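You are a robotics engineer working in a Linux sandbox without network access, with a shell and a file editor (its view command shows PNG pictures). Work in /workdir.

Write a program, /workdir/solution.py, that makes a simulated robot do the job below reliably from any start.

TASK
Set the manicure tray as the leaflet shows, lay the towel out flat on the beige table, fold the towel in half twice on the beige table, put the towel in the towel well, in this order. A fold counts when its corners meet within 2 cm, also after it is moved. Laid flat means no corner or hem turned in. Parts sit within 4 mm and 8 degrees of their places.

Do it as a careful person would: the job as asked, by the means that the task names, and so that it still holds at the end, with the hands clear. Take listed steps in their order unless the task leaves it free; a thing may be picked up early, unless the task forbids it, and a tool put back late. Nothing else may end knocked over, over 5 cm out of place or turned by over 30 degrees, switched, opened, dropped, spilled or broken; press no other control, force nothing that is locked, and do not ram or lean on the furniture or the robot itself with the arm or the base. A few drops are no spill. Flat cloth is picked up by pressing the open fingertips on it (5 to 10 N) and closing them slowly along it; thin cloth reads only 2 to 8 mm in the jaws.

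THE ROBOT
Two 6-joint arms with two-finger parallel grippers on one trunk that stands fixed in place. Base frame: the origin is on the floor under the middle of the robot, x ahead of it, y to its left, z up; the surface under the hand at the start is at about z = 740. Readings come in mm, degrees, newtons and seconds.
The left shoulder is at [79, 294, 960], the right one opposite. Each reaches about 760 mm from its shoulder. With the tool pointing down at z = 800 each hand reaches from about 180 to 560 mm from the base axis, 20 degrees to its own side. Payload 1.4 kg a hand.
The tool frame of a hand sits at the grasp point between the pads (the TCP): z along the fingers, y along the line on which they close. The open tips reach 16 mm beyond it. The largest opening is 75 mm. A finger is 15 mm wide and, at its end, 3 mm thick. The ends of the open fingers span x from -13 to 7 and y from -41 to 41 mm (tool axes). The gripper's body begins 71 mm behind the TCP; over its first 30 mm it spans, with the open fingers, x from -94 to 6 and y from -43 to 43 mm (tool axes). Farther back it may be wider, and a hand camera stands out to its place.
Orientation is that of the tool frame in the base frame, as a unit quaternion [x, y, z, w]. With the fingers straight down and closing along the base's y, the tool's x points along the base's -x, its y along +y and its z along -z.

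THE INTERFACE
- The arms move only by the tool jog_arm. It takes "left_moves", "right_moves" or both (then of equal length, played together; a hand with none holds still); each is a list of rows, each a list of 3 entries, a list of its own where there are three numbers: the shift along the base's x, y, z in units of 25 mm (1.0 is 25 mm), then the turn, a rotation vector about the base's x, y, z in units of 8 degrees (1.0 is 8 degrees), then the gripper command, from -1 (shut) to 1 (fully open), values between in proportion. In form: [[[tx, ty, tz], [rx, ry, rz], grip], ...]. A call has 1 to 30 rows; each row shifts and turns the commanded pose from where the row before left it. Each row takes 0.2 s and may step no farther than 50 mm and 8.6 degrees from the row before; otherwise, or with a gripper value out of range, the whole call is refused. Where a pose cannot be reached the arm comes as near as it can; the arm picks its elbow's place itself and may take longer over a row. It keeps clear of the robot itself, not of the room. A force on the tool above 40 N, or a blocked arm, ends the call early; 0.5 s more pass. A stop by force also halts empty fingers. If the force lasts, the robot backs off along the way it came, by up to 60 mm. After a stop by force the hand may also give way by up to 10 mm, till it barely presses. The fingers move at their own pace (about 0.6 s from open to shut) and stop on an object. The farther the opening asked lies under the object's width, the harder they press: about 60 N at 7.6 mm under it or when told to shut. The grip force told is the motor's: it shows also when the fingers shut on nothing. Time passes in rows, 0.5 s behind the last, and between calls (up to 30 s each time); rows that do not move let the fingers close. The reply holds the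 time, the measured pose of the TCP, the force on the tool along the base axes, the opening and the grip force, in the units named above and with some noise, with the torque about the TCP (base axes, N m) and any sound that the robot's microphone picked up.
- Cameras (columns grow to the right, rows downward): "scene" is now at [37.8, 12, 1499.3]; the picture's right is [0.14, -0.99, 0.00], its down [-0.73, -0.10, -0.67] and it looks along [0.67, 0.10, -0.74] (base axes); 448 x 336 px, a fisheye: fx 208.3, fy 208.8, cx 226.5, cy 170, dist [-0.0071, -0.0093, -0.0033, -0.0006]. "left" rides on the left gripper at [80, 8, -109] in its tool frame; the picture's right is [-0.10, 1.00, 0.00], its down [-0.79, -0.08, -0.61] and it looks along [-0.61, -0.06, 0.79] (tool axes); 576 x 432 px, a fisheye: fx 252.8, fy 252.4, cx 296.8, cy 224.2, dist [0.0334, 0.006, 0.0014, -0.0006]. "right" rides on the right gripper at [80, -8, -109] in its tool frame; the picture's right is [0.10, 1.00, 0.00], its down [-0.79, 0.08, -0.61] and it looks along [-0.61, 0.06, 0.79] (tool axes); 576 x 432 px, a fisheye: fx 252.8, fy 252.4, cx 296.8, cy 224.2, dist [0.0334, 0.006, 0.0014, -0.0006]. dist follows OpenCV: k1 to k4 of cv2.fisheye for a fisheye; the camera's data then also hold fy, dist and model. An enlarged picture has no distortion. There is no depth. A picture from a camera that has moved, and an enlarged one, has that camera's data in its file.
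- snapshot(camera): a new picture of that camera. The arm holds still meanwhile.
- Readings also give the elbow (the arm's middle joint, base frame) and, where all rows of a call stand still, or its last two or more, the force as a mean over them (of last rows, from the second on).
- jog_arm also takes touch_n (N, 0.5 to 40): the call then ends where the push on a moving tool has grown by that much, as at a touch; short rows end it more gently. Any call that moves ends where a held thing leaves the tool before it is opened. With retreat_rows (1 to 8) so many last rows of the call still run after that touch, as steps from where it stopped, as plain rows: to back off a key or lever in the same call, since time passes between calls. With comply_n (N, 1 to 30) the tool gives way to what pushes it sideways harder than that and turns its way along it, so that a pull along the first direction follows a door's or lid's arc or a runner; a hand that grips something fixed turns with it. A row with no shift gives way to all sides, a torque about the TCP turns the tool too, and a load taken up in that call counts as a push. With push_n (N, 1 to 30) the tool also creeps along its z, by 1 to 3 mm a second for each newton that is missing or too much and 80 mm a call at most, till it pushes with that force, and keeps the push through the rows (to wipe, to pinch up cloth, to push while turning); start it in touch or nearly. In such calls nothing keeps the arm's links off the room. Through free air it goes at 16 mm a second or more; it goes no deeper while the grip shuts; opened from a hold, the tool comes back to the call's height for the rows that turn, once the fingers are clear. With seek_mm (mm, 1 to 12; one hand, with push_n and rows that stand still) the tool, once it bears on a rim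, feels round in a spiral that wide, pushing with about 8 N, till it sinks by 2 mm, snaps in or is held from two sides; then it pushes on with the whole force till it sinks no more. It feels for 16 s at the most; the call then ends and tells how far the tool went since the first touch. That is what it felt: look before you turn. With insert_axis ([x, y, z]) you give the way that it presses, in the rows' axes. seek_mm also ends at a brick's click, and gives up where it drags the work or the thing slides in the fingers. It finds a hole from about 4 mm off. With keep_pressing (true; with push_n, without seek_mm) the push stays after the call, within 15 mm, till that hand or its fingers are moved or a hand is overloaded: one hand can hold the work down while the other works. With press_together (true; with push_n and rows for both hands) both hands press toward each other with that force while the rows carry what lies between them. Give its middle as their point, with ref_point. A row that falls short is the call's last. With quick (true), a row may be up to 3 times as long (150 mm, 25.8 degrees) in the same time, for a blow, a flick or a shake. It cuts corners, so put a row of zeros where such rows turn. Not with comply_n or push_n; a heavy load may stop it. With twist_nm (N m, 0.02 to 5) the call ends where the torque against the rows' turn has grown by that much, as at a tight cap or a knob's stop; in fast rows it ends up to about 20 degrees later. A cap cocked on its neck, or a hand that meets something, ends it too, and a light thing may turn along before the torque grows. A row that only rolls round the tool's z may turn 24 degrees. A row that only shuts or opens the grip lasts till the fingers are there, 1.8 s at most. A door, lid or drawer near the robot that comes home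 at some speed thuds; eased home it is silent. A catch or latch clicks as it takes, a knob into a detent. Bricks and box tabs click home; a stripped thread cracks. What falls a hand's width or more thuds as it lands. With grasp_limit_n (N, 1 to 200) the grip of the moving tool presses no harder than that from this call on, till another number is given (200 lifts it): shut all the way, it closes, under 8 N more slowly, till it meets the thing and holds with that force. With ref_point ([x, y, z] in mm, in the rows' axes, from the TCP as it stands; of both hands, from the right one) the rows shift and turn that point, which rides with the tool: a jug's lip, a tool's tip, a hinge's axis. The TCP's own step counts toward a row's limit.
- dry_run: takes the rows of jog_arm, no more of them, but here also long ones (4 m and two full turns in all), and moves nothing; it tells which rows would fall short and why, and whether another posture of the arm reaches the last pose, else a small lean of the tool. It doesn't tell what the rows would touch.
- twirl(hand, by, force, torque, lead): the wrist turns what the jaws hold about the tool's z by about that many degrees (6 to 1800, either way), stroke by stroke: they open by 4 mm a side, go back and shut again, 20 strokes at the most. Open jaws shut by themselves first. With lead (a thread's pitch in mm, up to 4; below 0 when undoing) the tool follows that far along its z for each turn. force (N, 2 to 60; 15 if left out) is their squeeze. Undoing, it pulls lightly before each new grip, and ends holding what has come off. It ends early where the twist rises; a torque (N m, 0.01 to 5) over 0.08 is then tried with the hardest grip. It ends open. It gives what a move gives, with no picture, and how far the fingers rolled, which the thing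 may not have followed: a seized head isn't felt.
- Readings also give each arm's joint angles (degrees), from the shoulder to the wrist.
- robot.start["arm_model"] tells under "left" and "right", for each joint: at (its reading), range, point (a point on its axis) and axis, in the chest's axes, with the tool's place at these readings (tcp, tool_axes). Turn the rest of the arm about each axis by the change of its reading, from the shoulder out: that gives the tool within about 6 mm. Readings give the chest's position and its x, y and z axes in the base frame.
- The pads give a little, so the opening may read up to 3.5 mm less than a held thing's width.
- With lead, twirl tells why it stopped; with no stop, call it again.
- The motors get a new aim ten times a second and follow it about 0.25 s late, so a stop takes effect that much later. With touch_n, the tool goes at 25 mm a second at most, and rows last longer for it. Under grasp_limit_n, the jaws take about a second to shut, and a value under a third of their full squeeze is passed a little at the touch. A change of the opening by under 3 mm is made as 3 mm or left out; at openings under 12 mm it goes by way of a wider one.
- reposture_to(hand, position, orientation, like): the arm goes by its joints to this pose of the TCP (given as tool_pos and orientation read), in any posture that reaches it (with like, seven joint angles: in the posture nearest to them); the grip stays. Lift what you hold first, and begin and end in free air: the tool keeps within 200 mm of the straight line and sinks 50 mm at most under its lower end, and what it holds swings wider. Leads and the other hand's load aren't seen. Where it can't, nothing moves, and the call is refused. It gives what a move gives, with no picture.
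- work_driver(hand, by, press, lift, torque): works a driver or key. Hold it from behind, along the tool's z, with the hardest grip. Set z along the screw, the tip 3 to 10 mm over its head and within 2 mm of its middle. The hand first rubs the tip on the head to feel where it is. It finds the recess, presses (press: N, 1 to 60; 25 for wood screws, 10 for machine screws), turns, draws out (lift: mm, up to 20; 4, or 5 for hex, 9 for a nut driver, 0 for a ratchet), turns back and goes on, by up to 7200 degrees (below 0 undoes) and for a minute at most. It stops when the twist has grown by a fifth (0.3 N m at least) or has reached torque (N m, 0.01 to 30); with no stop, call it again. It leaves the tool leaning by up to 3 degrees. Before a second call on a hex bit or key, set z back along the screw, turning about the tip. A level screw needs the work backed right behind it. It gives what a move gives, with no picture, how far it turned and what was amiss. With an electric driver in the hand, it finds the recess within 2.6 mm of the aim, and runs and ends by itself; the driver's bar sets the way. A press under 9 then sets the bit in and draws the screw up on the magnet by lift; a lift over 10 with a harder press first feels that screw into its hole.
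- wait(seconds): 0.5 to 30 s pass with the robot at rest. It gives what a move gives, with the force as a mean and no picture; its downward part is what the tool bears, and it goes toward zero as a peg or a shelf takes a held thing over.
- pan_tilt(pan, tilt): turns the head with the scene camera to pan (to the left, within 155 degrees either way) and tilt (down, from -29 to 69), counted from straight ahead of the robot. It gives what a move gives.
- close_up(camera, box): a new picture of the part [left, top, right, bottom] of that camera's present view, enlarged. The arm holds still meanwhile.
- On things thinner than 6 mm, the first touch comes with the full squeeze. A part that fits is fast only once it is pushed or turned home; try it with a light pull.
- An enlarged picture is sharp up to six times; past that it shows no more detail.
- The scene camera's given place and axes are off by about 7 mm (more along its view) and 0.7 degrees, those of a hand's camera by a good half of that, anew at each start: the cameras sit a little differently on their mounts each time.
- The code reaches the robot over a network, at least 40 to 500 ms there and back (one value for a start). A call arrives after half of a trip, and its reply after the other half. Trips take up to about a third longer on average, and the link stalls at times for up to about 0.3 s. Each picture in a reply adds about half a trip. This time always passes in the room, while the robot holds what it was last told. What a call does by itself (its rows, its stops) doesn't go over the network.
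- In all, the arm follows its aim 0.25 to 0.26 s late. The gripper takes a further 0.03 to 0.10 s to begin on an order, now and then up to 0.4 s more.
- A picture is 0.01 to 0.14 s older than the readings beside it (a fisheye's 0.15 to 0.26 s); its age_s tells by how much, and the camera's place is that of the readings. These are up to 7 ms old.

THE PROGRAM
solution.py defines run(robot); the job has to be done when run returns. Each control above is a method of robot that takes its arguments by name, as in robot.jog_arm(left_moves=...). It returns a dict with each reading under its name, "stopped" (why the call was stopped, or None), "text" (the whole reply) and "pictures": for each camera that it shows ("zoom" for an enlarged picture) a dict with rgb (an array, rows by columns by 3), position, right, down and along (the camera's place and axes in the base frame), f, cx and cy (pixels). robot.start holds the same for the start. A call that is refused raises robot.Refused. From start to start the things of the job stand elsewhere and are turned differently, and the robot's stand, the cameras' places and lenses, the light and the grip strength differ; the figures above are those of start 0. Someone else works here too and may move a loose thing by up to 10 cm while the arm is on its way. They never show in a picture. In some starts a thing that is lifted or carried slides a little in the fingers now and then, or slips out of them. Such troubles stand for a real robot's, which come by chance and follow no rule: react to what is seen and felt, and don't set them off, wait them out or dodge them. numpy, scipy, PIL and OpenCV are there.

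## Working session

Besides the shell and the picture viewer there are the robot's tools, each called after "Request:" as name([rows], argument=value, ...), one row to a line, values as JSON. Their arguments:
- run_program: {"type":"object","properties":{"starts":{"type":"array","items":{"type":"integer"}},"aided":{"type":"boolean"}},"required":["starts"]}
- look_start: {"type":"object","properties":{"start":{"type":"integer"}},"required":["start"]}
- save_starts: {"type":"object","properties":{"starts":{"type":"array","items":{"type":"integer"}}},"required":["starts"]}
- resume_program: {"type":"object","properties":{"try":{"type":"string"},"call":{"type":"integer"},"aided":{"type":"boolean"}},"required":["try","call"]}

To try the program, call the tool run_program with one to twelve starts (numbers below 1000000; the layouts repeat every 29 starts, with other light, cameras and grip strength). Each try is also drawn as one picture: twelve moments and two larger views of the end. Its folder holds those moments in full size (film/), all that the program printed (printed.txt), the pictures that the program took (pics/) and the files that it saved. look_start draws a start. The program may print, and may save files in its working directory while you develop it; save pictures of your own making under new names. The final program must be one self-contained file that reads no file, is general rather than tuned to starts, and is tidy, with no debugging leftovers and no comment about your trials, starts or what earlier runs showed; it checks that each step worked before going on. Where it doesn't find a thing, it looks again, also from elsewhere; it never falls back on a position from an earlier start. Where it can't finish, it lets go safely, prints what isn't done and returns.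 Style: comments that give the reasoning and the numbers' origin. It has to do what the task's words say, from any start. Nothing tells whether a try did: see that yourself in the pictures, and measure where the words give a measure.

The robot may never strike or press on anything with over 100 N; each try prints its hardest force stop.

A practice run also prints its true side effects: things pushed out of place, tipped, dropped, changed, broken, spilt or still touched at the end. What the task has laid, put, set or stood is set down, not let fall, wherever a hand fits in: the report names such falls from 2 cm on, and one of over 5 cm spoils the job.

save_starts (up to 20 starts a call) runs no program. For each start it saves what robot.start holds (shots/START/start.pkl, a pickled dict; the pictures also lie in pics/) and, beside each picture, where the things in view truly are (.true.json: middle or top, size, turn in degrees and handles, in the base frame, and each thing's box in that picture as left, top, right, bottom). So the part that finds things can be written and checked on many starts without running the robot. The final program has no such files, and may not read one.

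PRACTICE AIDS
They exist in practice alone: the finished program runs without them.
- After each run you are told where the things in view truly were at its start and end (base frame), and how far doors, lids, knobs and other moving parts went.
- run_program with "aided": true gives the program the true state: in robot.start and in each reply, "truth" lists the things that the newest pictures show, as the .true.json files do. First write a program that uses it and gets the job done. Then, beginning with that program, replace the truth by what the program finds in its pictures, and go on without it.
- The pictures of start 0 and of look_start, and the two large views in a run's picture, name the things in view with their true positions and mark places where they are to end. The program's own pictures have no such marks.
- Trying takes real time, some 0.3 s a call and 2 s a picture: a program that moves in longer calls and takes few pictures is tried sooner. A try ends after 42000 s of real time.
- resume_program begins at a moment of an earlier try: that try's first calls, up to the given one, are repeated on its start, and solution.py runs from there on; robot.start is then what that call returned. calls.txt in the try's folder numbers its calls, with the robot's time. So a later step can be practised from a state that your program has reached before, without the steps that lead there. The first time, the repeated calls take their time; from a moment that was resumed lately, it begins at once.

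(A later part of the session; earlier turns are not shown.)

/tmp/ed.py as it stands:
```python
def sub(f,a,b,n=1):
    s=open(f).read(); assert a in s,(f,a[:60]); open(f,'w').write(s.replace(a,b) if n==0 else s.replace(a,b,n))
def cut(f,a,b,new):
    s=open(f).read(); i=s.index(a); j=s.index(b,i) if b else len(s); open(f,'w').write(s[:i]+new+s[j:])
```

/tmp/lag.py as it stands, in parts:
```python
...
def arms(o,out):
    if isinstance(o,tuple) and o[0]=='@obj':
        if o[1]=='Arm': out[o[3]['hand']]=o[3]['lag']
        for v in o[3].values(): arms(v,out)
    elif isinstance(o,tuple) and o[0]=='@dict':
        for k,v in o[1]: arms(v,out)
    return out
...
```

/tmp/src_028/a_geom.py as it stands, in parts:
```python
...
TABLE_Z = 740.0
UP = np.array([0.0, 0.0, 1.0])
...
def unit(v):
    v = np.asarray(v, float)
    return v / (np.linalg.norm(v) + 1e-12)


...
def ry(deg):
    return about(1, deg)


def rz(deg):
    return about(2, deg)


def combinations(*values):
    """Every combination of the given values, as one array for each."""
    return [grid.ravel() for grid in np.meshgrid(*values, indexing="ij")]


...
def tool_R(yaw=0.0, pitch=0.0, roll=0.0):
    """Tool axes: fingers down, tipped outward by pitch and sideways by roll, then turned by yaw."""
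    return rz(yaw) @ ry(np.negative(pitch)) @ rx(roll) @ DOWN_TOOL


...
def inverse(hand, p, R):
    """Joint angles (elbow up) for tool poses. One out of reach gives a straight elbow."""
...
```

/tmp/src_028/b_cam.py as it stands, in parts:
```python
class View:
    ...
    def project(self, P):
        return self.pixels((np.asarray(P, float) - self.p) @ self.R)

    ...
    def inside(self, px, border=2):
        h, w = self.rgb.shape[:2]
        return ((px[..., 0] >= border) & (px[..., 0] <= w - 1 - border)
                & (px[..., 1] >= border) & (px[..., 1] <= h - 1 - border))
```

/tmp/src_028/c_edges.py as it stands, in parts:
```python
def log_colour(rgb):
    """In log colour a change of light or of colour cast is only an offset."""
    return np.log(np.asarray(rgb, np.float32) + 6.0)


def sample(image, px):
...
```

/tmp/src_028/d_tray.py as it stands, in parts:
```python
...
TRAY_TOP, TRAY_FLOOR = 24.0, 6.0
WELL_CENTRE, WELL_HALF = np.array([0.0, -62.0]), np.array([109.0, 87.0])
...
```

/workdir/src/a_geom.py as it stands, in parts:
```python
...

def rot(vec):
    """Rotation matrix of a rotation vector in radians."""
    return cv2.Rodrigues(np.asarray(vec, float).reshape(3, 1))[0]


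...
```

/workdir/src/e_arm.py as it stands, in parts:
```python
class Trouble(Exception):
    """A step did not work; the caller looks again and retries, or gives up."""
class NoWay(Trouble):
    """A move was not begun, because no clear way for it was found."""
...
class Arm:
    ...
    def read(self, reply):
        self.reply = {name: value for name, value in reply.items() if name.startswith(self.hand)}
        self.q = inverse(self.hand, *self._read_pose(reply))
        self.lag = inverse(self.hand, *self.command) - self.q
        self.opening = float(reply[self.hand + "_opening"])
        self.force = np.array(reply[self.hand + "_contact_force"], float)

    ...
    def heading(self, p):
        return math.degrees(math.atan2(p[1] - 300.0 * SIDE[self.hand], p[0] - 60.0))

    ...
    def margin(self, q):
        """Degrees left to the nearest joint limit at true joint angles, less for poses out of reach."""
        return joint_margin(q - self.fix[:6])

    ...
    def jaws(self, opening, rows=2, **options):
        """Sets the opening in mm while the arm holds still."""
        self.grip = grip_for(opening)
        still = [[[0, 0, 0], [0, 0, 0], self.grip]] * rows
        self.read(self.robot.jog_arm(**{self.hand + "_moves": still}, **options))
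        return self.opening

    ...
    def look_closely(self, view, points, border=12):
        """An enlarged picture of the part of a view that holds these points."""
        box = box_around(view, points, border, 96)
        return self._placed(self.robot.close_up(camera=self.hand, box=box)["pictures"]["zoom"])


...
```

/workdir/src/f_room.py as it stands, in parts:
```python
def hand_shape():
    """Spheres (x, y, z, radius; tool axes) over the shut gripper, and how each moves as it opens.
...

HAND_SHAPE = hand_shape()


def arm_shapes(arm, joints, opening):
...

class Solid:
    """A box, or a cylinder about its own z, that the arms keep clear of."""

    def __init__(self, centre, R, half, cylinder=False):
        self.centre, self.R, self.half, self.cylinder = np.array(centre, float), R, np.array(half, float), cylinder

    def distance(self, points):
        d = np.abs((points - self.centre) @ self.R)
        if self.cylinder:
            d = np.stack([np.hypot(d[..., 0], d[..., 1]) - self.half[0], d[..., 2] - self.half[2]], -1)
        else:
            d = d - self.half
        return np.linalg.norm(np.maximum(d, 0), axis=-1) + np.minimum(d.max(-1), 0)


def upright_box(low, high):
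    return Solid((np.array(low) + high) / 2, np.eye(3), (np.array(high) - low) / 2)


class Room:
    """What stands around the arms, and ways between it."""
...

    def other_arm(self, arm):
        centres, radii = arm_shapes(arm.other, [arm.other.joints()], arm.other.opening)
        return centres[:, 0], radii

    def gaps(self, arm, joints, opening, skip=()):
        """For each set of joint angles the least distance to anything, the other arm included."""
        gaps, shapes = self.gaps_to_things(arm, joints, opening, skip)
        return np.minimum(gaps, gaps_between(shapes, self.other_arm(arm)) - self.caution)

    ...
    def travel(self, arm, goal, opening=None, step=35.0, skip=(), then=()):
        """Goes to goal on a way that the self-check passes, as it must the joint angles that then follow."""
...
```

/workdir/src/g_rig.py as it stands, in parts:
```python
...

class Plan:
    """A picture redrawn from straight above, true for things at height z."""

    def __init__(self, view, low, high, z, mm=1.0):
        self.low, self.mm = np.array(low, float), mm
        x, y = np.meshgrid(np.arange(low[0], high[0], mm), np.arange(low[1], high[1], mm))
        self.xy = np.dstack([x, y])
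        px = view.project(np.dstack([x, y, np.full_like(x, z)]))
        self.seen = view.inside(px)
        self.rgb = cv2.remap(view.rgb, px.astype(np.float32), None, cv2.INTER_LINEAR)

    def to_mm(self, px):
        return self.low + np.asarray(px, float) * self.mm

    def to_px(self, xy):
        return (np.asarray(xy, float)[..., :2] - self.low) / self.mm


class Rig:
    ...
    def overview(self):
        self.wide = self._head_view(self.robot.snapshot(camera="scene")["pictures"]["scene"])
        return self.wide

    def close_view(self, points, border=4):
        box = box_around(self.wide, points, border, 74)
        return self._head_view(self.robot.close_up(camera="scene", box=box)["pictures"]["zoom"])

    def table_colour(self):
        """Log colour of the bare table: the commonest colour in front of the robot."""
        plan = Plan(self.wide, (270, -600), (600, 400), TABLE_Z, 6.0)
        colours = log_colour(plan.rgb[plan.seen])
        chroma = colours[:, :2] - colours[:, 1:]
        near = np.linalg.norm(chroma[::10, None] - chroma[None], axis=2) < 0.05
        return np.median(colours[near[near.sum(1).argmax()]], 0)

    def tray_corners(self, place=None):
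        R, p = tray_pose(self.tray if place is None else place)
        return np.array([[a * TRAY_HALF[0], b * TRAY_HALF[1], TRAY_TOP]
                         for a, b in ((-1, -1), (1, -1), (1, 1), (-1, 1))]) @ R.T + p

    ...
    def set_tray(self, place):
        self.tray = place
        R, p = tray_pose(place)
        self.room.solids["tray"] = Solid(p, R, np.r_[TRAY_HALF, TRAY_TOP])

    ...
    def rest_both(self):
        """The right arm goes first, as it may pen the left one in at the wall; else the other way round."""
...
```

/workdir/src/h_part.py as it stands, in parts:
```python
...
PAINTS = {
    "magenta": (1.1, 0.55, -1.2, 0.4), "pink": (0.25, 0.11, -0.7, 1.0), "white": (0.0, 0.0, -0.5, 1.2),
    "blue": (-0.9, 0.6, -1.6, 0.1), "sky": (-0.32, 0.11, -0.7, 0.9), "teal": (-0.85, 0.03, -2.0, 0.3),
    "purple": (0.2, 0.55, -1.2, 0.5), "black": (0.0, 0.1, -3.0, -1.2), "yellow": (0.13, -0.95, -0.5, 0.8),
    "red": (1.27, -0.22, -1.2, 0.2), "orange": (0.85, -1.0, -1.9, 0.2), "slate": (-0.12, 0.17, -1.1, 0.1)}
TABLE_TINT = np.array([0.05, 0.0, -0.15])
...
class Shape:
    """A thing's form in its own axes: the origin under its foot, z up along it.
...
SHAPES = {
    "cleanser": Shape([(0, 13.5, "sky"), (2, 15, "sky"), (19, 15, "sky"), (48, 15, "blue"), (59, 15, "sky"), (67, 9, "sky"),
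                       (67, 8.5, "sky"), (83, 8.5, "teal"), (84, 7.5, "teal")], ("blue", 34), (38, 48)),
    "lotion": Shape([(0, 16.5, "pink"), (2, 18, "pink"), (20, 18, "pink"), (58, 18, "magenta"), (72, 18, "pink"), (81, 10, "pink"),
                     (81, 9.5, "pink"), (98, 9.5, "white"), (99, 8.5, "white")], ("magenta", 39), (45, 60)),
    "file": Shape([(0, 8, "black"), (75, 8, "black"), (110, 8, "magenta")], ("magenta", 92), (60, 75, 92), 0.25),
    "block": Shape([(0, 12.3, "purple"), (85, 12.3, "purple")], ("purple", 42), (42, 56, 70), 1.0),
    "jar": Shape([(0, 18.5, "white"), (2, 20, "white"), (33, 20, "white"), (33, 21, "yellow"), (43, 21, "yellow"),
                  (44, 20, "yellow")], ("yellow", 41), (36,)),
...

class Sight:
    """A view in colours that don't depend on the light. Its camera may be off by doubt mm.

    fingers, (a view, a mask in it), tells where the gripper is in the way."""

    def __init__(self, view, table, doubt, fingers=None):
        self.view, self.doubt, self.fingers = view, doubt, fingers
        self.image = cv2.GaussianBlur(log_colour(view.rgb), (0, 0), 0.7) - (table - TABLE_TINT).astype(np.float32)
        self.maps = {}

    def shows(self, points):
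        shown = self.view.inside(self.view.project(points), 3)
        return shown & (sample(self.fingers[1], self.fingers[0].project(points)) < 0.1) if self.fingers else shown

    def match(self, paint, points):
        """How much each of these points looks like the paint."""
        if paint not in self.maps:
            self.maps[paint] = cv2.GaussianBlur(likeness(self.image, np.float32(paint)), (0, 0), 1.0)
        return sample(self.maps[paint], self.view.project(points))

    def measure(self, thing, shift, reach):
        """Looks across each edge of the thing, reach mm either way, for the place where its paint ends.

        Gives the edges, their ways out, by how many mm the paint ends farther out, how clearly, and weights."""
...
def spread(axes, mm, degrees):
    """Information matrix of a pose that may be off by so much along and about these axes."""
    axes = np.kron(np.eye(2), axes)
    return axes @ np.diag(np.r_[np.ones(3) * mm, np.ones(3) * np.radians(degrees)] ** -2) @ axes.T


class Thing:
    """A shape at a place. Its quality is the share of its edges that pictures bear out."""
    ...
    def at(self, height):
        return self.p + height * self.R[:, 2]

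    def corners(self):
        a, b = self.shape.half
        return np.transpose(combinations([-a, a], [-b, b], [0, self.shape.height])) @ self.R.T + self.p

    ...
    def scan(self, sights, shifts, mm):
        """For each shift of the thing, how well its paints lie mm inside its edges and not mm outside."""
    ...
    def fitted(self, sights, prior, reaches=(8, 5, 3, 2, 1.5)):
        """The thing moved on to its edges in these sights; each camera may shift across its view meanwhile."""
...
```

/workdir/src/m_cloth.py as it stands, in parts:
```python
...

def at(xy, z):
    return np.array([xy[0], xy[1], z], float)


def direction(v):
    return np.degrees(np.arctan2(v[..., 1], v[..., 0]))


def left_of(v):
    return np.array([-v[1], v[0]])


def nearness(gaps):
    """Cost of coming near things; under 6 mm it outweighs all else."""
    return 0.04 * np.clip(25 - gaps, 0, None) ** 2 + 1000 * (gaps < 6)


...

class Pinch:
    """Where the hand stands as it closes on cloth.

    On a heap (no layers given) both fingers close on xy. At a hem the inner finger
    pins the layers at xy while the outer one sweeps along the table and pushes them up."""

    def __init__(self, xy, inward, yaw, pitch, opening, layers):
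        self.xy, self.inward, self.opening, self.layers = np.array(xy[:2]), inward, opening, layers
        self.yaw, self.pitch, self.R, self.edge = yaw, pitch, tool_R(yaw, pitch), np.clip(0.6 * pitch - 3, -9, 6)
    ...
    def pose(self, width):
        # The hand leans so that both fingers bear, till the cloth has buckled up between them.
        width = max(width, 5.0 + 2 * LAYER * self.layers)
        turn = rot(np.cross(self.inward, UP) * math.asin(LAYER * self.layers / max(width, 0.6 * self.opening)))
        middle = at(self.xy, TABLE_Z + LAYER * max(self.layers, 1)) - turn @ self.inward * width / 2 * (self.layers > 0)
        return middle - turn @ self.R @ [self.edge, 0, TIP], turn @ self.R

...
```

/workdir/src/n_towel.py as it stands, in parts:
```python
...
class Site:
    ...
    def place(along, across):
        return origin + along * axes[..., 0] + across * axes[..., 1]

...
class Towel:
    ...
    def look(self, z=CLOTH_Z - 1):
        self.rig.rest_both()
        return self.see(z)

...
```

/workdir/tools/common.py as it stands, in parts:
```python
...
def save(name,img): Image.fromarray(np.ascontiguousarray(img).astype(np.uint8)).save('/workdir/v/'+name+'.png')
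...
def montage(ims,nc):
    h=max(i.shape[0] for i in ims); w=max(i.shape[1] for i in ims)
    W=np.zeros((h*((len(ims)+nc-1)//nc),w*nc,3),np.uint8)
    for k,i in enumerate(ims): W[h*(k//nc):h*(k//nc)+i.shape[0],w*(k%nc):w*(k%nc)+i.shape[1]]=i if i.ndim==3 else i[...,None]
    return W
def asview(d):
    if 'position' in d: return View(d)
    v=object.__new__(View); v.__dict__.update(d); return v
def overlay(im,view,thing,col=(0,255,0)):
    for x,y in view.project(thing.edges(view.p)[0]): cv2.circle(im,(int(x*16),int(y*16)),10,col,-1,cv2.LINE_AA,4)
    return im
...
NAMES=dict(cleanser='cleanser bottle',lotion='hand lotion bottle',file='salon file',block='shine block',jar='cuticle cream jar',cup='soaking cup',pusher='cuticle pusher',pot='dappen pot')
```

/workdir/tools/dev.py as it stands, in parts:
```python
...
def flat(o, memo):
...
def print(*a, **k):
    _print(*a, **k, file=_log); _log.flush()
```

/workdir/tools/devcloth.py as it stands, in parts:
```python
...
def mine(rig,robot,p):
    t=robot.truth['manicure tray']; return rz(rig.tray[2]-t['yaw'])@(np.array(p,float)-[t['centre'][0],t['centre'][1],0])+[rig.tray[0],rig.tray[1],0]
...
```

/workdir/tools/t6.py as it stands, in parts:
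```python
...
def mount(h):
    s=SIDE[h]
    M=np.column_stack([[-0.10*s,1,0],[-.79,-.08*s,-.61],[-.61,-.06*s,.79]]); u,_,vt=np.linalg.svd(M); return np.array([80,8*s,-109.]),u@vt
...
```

View /workdir/v/m.png

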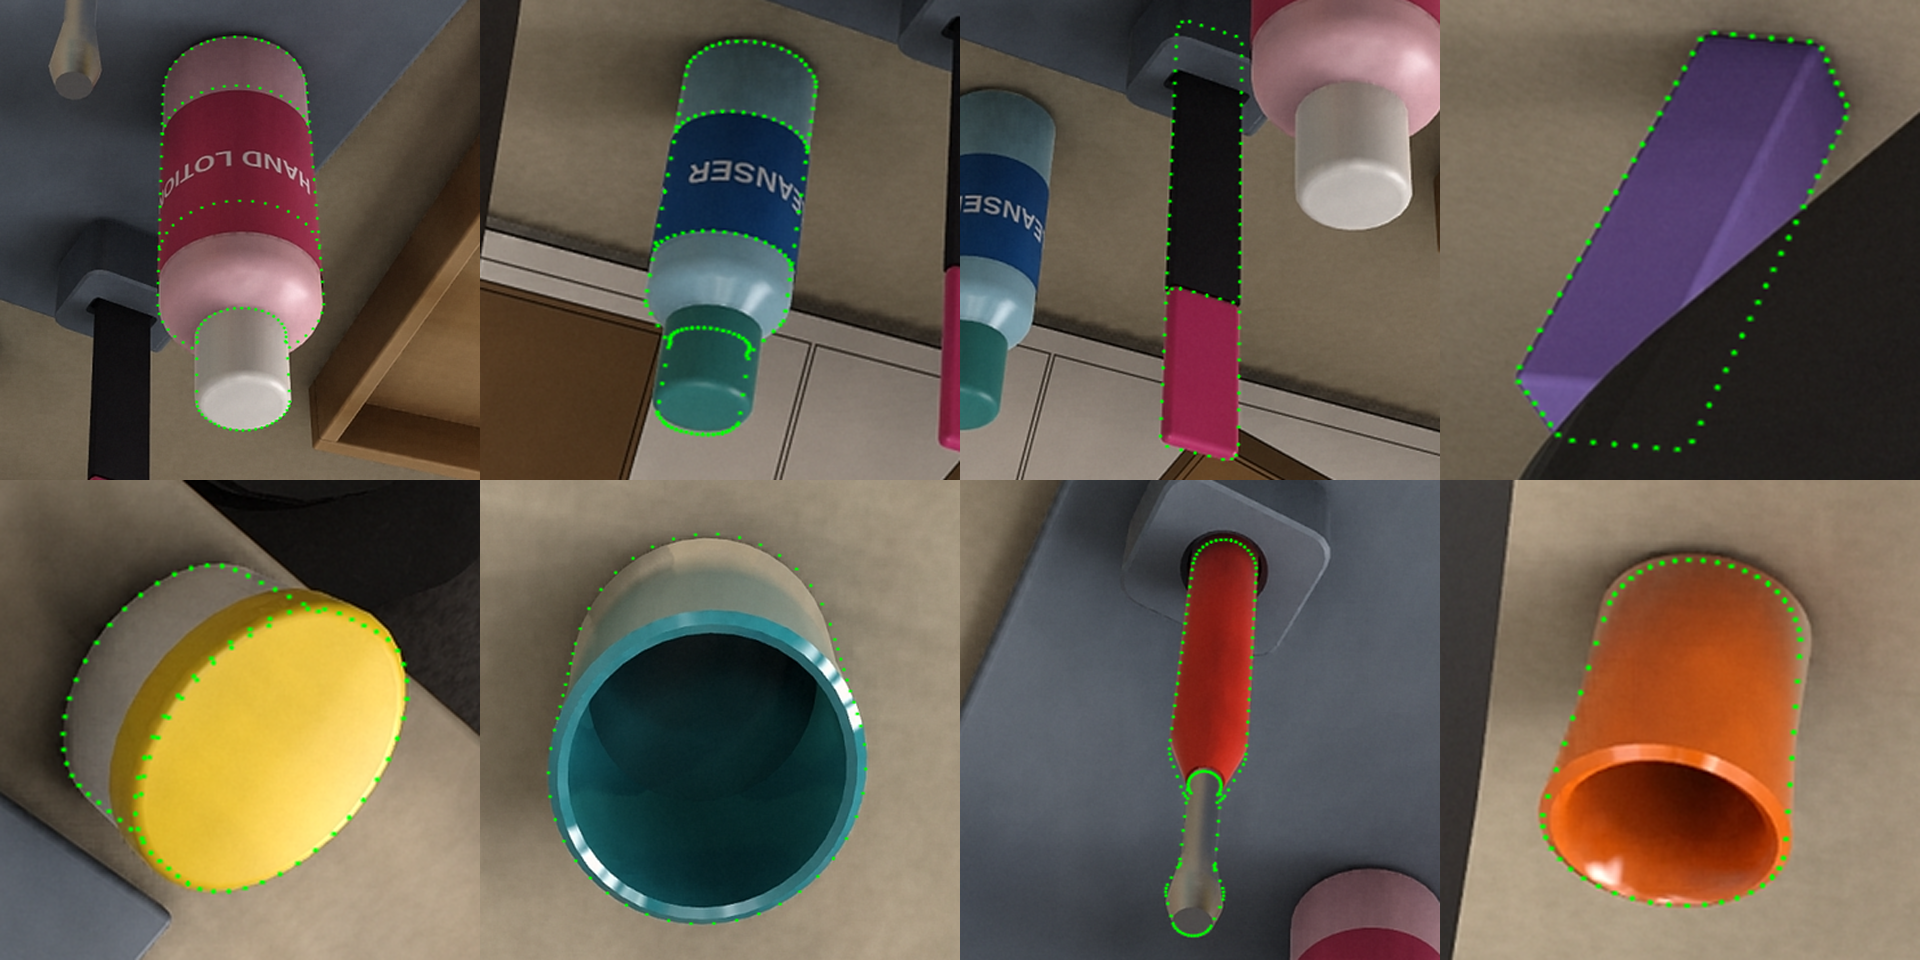

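```bash
cd /workdir; cat > /tmp/e1.py <<'E'
exec(open('/tmp/ed.py').read())
f='src/h_part.py'
sub(f,'(20, 18, "pink"), (58, 18, "magenta"), (72, 18, "pink")','(22, 18, "pink"), (66, 18, "magenta"), (73, 18, "pink")')
sub(f,'(19, 15, "sky"), (48, 15, "blue"), (59, 15, "sky"), (67, 9, "sky"),\n                       (67, 8.5, "sky"), (83, 8.5, "teal"), (84, 7.5, "teal")]','(19, 15, "sky"), (48, 15, "blue"), (59, 15, "sky"), (66, 9.5, "sky"),\n                       (83, 9.5, "teal"), (84, 8.5, "teal")]')
sub(f,'(81, 10, "pink"),\n                     (81, 9.5, "pink"), (98, 9.5, "white"), (99, 8.5, "white")], ("magenta", 39)','(81, 9.7, "pink"),\n                     (98, 9.7, "white"), (99, 8.7, "white")], ("magenta", 44)')
sub(f,'(33, 20, "white"), (33, 21, "yellow")','(32, 20, "white"), (32, 21, "yellow")')
cut(f,'class Sight:','    def match(','''class Sight:
    """A view in colours that don't depend on the light. Its camera may be off by doubt mm.

    fingers, (a view, a mask in it), tells where the gripper is in the way."""

    def __init__(self, view, table, room, doubt, fingers=None):
        self.view, self.table, self.room, self.doubt, self.fingers = view, table, room, doubt, fingers
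        self.image = cv2.GaussianBlur(log_colour(view.rgb), (0, 0), 0.7) - (table - TABLE_TINT).astype(np.float32)
        self.maps = {}

    def shows(self, points):
        """Which points are in the picture, and neither down in a hole nor behind the gripper."""
        shown = self.view.inside(self.view.project(points), 3) & (points[..., 2] > self.room.floor(points, 0.0) - 9)
        return shown & (sample(self.fingers[1], self.fingers[0].project(points)) < 0.1) if self.fingers else shown

''')
f='src/f_room.py'
sub(f,'''    def other_arm(self, arm):''','''    def floor(self, points, margin):
        """Height of the table, or of the low things on it, under these points; edges count margin mm wider."""
        height = np.full(points.shape[:-1], TABLE_Z)
        for name in LOW_THINGS:
            if name in self.solids:
                solid = self.solids[name]
                own = (points[..., :2] - solid.centre[:2]) @ solid.R[:2, :2]
                height[(np.abs(own) < solid.half[:2] + margin).all(-1)] = solid.centre[2] + solid.half[2]
                if name == "tray":
                    height[(np.abs(own - WELL_CENTRE) < WELL_HALF - margin).all(-1)] = TABLE_Z + TRAY_FLOOR
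        return height

    def other_arm(self, arm):''')
sub(f,'HAND_SHAPE = hand_shape()\n','HAND_SHAPE = hand_shape()\nLOW_THINGS = ("board", "file holder", "pusher holder", "tray")\n')
E
python /tmp/e1.py; cat > src/i_find.py <<'E'


BOARD = Shape([(0, 150, "slate"), (8, 150, "slate")], depth=70 / 150)
HOLDERS = {"file holder": (113, 40), "pusher holder": (-35, -40)}       # on the board, from its middle
LEAFLET = Shape([(0, 210, "white"), (282, 210, "white")], depth=0.004)
SEEN = 0.3                                      # true fits have a quality of 0.5 to 0.8, false ones under 0.2


def shifts(xs, ys):
    return np.transpose(combinations(xs, ys, [0.0]))


class Finder:
    """Finds the parts and what stands round them, and keeps the room's picture of them."""

    def __init__(self, rig):
        self.rig, self.room = rig, rig.room
        self.parts, self.board = {}, None

    def note(self, name, part):
        """Enters a part as standing or lying there; None while it is in a hand."""
        self.parts[name] = part
        self.room.solids.pop(name, None)
        if part:
            self.room.solids[name] = part.solid()

    def head_sight(self, points):
        return Sight(self.rig.close_view(points), self.rig.table_colour(), self.room, 2.5)

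    def head_sights(self, low, high):
        """Enlarged pictures of a part of the table, in tiles of at most 300 mm."""
        xs, ys = (np.linspace(a, b, math.ceil((b - a) / 300) + 1) for a, b in zip(low, high))
        return [self.head_sight(np.transpose(combinations(xs[i:i + 2], ys[j:j + 2], [TABLE_Z, TABLE_Z + 70])))
                for i in range(len(xs) - 1) for j in range(len(ys) - 1)]

    def hand_sight(self, arm, doubt=0.01):
        view, (p, R) = arm.look(), arm.pose()
        bare = shifts(np.arange(self.rig.front + 10, 900, 6), np.arange(-700, self.rig.side, 6)) + TABLE_Z * UP
        px = view.project(bare[self.room.floor(bare, 15.0) == TABLE_Z])
        # The gripper is what looks dark and grey near its model's place.
        near = np.zeros(view.rgb.shape[:2], np.uint8)
        hand = view.project((HAND_SHAPE[:, :3] + HAND_SHAPE[:, 4:] * [0, arm.opening, 0]) @ R.T + p)
        for piece in (HAND_SHAPE[:, 4] > 0, HAND_SHAPE[:, 4] < 0, (HAND_SHAPE[:, 2] < -50) & (HAND_SHAPE[:, 0] < 8)):
            cv2.fillConvexPoly(near, cv2.convexHull(hand[piece].astype(np.int32)), 1)
        near = cv2.dilate(near, np.ones((21, 21))) > 0
        px = px[view.inside(px) & (np.linalg.norm(px - view.c, axis=1) < 290)].astype(int)
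        px = np.unique(px[~near[px[:, 1], px[:, 0]]] // 6, axis=0) * 6
        sight = Sight(view, commonest(view.rgb[px[:, 1], px[:, 0]]), self.room, doubt)
        dark = (sight.image.mean(2) < -0.5) & (np.ptp(sight.image, axis=2) < 0.35)
        sight.fingers = view, cv2.dilate((near & dark).astype(np.float32), np.ones((5, 5)))
        return sight

    def closer(self, arm, sight, thing):
        return Sight(arm.look_closely(sight.view, thing.corners()), sight.table, self.room, sight.doubt, sight.fingers)

    @staticmethod
    def best_of(guesses, sights, grid, mm, prior, count, reaches=(10, 6, 4, 3, 2, 1.5)):
        """Slides each guess over a grid, and fits the few that come out best."""
        scores = [guess.scan(sights, grid, mm) for guess in guesses]
        best = np.argsort([-score.max() for score in scores])[:count]
        return max((Thing(guesses[k].shape, guesses[k].p + grid[scores[k].argmax()], guesses[k].R).fitted(sights, prior, reaches)
                    for k in best), key=lambda thing: thing.quality)

    def find_furniture(self):
        """Finds the leaflet, which leans back by 20 degrees, and the board with its two holders."""
        sight = self.head_sight(np.transpose(combinations([520, 850], [-520, 180], [TABLE_Z, 1000])))
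        guesses = [Thing(LEAFLET, [680, -170, TABLE_Z], rz(turn) @ ry(20) @ rz(90)) for turn in range(-28, 29, 4)]
        leaflet = self.best_of(guesses, [sight], shifts(np.arange(-180, 181, 10), np.arange(-260, 261, 10)), 6.0,
                               spread(np.eye(3), (30, 30, 1), (2, 2, 6)), 3, (14, 10, 6, 4))
        sight = self.head_sight(np.transpose(combinations([self.rig.front, 720], [-560, -80], [TABLE_Z])))
        guesses = [Thing(BOARD, [self.rig.front + 200, -300, TABLE_Z], rz(turn)) for turn in range(-40, 41, 4)]
        self.board = self.best_of(guesses, [sight], shifts(np.arange(-120, 151, 10), np.arange(-200, 181, 10)), 6.0,
                                  spread(np.eye(3), (30, 30, 0.1), (0.1, 0.1, 6)), 3)
        if min(leaflet.quality, self.board.quality) < 0.15:
            raise Trouble("the leaflet or the board is not in view")
        self.room.solids["leaflet"] = leaflet.solid()
        self.room.solids["board"] = Solid(self.board.middle, self.board.R, np.r_[BOARD.half, 4])
        for name, xy in HOLDERS.items():
            self.room.solids[name] = Solid(self.board.p + self.board.R @ at(xy, 14), self.board.R, [15, 15, 14])
        return leaflet

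    def rested(self, part, sights, mm):
        """Refits a part; one that is nearly upright or level is just so, as it rests on something flat."""
        shape, R = part.shape, part.R
        tilt = next((angle for angle in (0, 90) if abs(part.tilt - angle) < 6), None)
        if tilt is None:
            return part.fitted(sights, spread(np.eye(3), (8, 8, 4), 6))
        R = rot(unit(np.cross(UP, R[:, 2])) * math.radians(tilt - part.tilt)) @ R
        p = part.middle - R[:, 2] * shape.height / 2
        if tilt == 0:
            # In a holder or a hole the foot is 18 mm under the rim.
            floor = self.room.floor(p, 0.0)
            p[2] = floor - 18 * (floor > p[2] + 9)
        return Thing(shape, p, R).fitted(sights, spread(np.eye(3), (8, 8, mm if tilt == 0 else 4), (2, 2, 10)))

    def search(self, name, sights, low, high):
        """Looks for a part, standing or lying, wherever the sights agree on a patch of its key paint."""
        shape, found = SHAPES[name], []
        spins = [0] if shape.depth is None else range(0, 90 if shape.depth == 1 else 180, 15)
        grid = np.dstack(np.meshgrid(np.arange(low[0], high[0], 4.0), np.arange(low[1], high[1], 4.0), [0.0]))
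        floor = self.room.floor(grid, 0.0)
        floor[floor > TABLE_Z + TRAY_TOP] -= 18
        for turns, foot in (([rz(spin) for spin in spins], 0), ([rz(yaw) @ ry(90) @ rz(90) for yaw in range(0, 360, 15)], shape.half[1])):
            points = grid + (floor + foot + shape.key[1] * turns[0][2, 2])[..., None] * UP
            shown = np.array([sight.shows(points) for sight in sights])
            votes = (shown * [sight.match(PAINTS[shape.key[0]], points) for sight in sights]).sum(0) / (shown.sum(0) + 0.5)
            # A large patch of the paint is the towel or the clothes.
            votes = cv2.GaussianBlur(votes, (0, 0), 1.2) - 1.2 * cv2.blur(votes, (23, 23))
            peaks = (votes == ndimage.maximum_filter(votes, 9)) & (votes > max(0.05, 0.4 * votes.max()))
            for point in points[peaks][np.argsort(-votes[peaks])[:3]]:
                near = [sight for sight in sights if sight.shows(point)]
                guesses = [Thing(shape, point - R[:, 2] * shape.key[1], R) for R in turns]
                best = self.best_of(guesses, near, shifts(*[np.arange(-16, 17, 4)] * 2), 2.5, spread(np.eye(3), (10, 10, 4), 15), 3)
                found.append(self.rested(best, near, 1.0))
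                if found[-1].quality > 0.55:
                    return found[-1]
        return max(found, key=lambda part: part.quality, default=None)

    def look_down_on(self, arm, target):
        """A sight of the target from 330 mm, in the half of the picture that the fingers leave free."""
        turn, pitch = combinations(range(-60, 61, 20), range(-10, 41, 10))
        R = tool_R(arm.heading(target) + turn, pitch)
        joints = arm.inverse(at(target, TABLE_Z + 20) - R @ (330 * unit([-0.31, 0, 0.95]) + arm.mount[0]), R)
        cost = 0.2 * np.abs(turn) + np.abs(pitch) + 999 * (arm.margin(joints) < 6) + 999 * (self.room.gaps(arm, joints, 75.0) < 30)
        if cost.min() > 999:
            raise NoWay("no place to look from")
        self.room.travel(arm, joints[cost.argmin()], 75.0, 45.0)
        arm.jaws(75)
        return self.hand_sight(arm, 2.0)

    def survey(self, names):
        """Makes sure where these parts are. Those that are not where they were are looked for, from the head
        and from a hand: first round the board, then all over the table. Returns those that are not found."""
        rig, middle = self.rig, self.board.middle[:2]
        for wide, low, high, targets in (
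                (False, (rig.front - 10, middle[1] - 380), middle + (350, 130), middle + [(-80, -120), (140, -60), (120, -230)]),
                (True, (rig.front - 10, -760), (790, rig.side), [(330, -540), (520, -330), (310, -200), rig.tray[:2]])):
            rig.rest_both()
            rig.overview()
            known = [name for name in names if self.parts.get(name)]
            sights = self.head_sights(low, high)
            names = [name for name in names if name not in known or self.parts[name].fitted(
                sights + [self.head_sight(self.parts[name].corners())] * (not any(s.shows(self.parts[name].middle) for s in sights)),
                spread(np.eye(3), 1.0, 1.0), (4, 2)).quality < SEEN]
            if not names:
                break
            # Till they are found, they may be anywhere, and as tall as the tallest.
            self.room.solids["unknown"] = upright_box(at(low, TABLE_Z), at(high, TABLE_Z + 125))
            for target in targets:
                with contextlib.suppress(Trouble):
                    sights.append(self.look_down_on(rig.arms["right"], target))
            del self.room.solids["unknown"]
            for name in names:
                part = self.search(name, sights, low, high)
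                self.note(name, part if part and part.quality > SEEN else None)
            names = [name for name in names if not self.parts[name]]
            if not names:
                break
        return names
E
cat > /tmp/e1.py <<'E'
exec(open('/tmp/ed.py').read())
f='src/g_rig.py'
cut(f,'    def table_colour(self):','    def tray_corners','''    def table_colour(self):
        plan = Plan(self.wide, (270, -600), (600, 400), TABLE_Z, 6.0)
        return commonest(plan.rgb[plan.seen])

''')
sub(f,'class Plan:','''def commonest(pixels):
    """Log colour of the commonest hue among these pixels: that of the bare table."""
    colours = log_colour(pixels)
    chroma = colours[:, :2] - colours[:, 1:]
    near = spatial.distance.cdist(chroma[::10], chroma) < 0.05
    return np.median(colours[near[near.sum(1).argmax()]], 0)


class Plan:''')
cut('src/m_cloth.py','def at(xy','def nearness','')
sub('src/a_geom.py','def rot(vec):','''def at(xy, z):
    return np.array([xy[0], xy[1], z], float)


def direction(v):
    return np.degrees(np.arctan2(v[..., 1], v[..., 0]))


def left_of(v):
    return np.array([-v[1], v[0]])


def rot(vec):''')
s=open('src/m_cloth.py').read(); i=s.index('def nearness'); j=s.index('class Pinch:'); open('src/m_cloth.py','w').write(s[:i]+s[j:])
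sub('src/f_room.py','class Solid:',s[i:j]+'class Solid:')
E
python /tmp/e1.py; cat > /tmp/a.py <<'E'
exec(open('tools/common.py').read())
ims=[]
class R_: pass
for s in (0,2,7,25):
    pics,tr,tray,front,side=pickle.load(open(f'runs/018_start{s}/head.pkl','rb')); V=[asview(p) for p in pics]
    rig=object.__new__(Rig); rig.wide=V[0]; rig.room=Room({}); rig.front,rig.side=front,side; rig.set_tray(tray); F=Finder(rig); tab=rig.table_colour()
    S=[Sight(v,tab,rig.room,2.5) for v in V]; it=iter([S[5],S[0]]); F.head_sight=lambda p: next(it)
    t0=time.time(); lf=F.find_furniture(); t=tr['manicure tray']; mine=lambda p: rz(tray[2]-t['yaw'])@(np.array(p,float)-[*t['centre'][:2],0])+[*tray[:2],0]
    print(s,'%.1fs'%(time.time()-t0),'leaflet q %.2f'%lf.quality,lf.p-mine(tr['manicure tray leaflet']['centre']),lf.tilt,'board q %.2f'%F.board.quality,F.board.p-mine(tr['manicure board']['centre']))
    im=[v.rgb.copy() for v in V]; overlay(im[5],V[5],lf)
    for k in range(1,5): overlay(im[k],V[k],F.board,(255,255,0))
    for n in SHAPES:
        t0=time.time(); p=F.search(n,S[1:5],(front,-650),(750,-130)); T=tr[NAMES[n]]
        print('  ',n,'%.1fs q %.2f'%(time.time()-t0,p.quality),p.middle-mine(T['centre']),'tilt %.0f'%p.tilt,T['tilt'])
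        for k in range(1,5): overlay(im[k],V[k],p)
    ims+=im[1:4]+im[5:]
save('m',montage(ims,4))
E
python /tmp/a.py
```

```text
0 0.4s leaflet q 0.34 [ -83.73    0.64 -131.6 ] 23.596740600653913 board q 0.54 [  3.37   2.56 -14.  ]
   cleanser 0.2s q 0.64 [ 3.22 -0.08 -0.07] tilt 1 0
   lotion 0.5s q 0.58 [ 8.71 -1.69 -6.14] tilt 75 76
   file 0.2s q 0.57 [ 1.66  0.72 -0.05] tilt 1 3
   block 0.2s q 0.88 [1.55 1.01 0.51] tilt 1 0
   jar 0.3s q 0.40 [  8.86 -16.41  -5.83] tilt 62 17
   cup 0.1s q 0.58 [-0.37  0.75 -0.08] tilt 15 0
   pusher 0.1s q 0.63 [ 1.81 -0.1  -0.03] tilt 0 0
   pot 0.1s q 0.67 [ 4.2  -0.81  0.07] tilt 11 0
2 0.4s leaflet q 0.40 [ -95.74  -12.63 -123.98] 29.6901555522119 board q 0.70 [  0.15   0.98 -14.  ]
   cleanser 0.2s q 0.72 [-0.13 -2.14 -0.09] tilt 1 0
   lotion 0.3s q 0.74 [-0.5  -0.39  0.29] tilt 0 0
   file 0.5s q 0.27 [-25.99 -21.65  -1.95] tilt 1 2
   block 0.1s q 0.78 [ 2.02 -5.52 -7.56] tilt 1 0
   jar 0.1s q 0.73 [-0.79 -1.23 -0.42] tilt 1 0
   cup 0.3s q 0.29 [208.84 -68.47   3.23] tilt 90 0
   pusher 0.4s q 0.54 [ 0.5  -1.09 -0.  ] tilt 0 0
   pot 0.1s q 0.70 [-1.86 -0.78 -0.02] tilt 0 0
7 0.4s leaflet q 0.39 [ -82.31   25.74 -131.26] 23.351441070114884 board q 0.72 [  4.71   2.12 -14.  ]
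   cleanser 0.6s q 0.64 [ 2.57 -0.31  2.46] tilt 94 90
   lotion 0.2s q 0.64 [3.73 0.8  0.42] tilt 0 0
   file 0.3s q 0.62 [ 2.1   0.74 -0.04] tilt 1 2
   block 0.2s q 0.73 [ 2.38 -0.41  0.44] tilt 1 0
   jar 0.2s q 0.68 [ 4.04 -0.33 -0.57] tilt 1 0
   cup 0.4s q 0.51 [ 2.95 -2.23 -5.  ] tilt 1 15
   pusher 0.4s q 0.60 [  1.37   0.41 -60.32] tilt 90 0
   pot 0.1s q 0.80 [ 4.09 -2.86  0.46] tilt 12 0
25 0.4s leaflet q 0.32 [ -82.85   13.07 -128.12] 27.727233106869644 board q 0.60 [  4.18   2.09 -14.  ]
   cleanser 0.3s q 0.51 [ 3.15 -0.04 -0.01] tilt 1 0
   lotion 0.2s q 0.68 [ 4.28 -1.17  0.39] tilt 0 0
   file 0.2s q 0.71 [ 1.97  0.9  -0.02] tilt 1 2
   block 0.3s q 0.64 [-16.6  -10.07  26.81] tilt 37 90
   jar 0.1s q 0.66 [ 2.89 -0.81 -0.36] tilt 0 0
   cup 0.1s q 0.68 [ 3.79 -5.05  0.06] tilt 20 0
   pusher 0.2s q 0.65 [ 3.56 -0.92 -0.02] tilt 0 0
   pot 0.1s q 0.70 [ 1.67  2.09 -0.01] tilt 0 0
```

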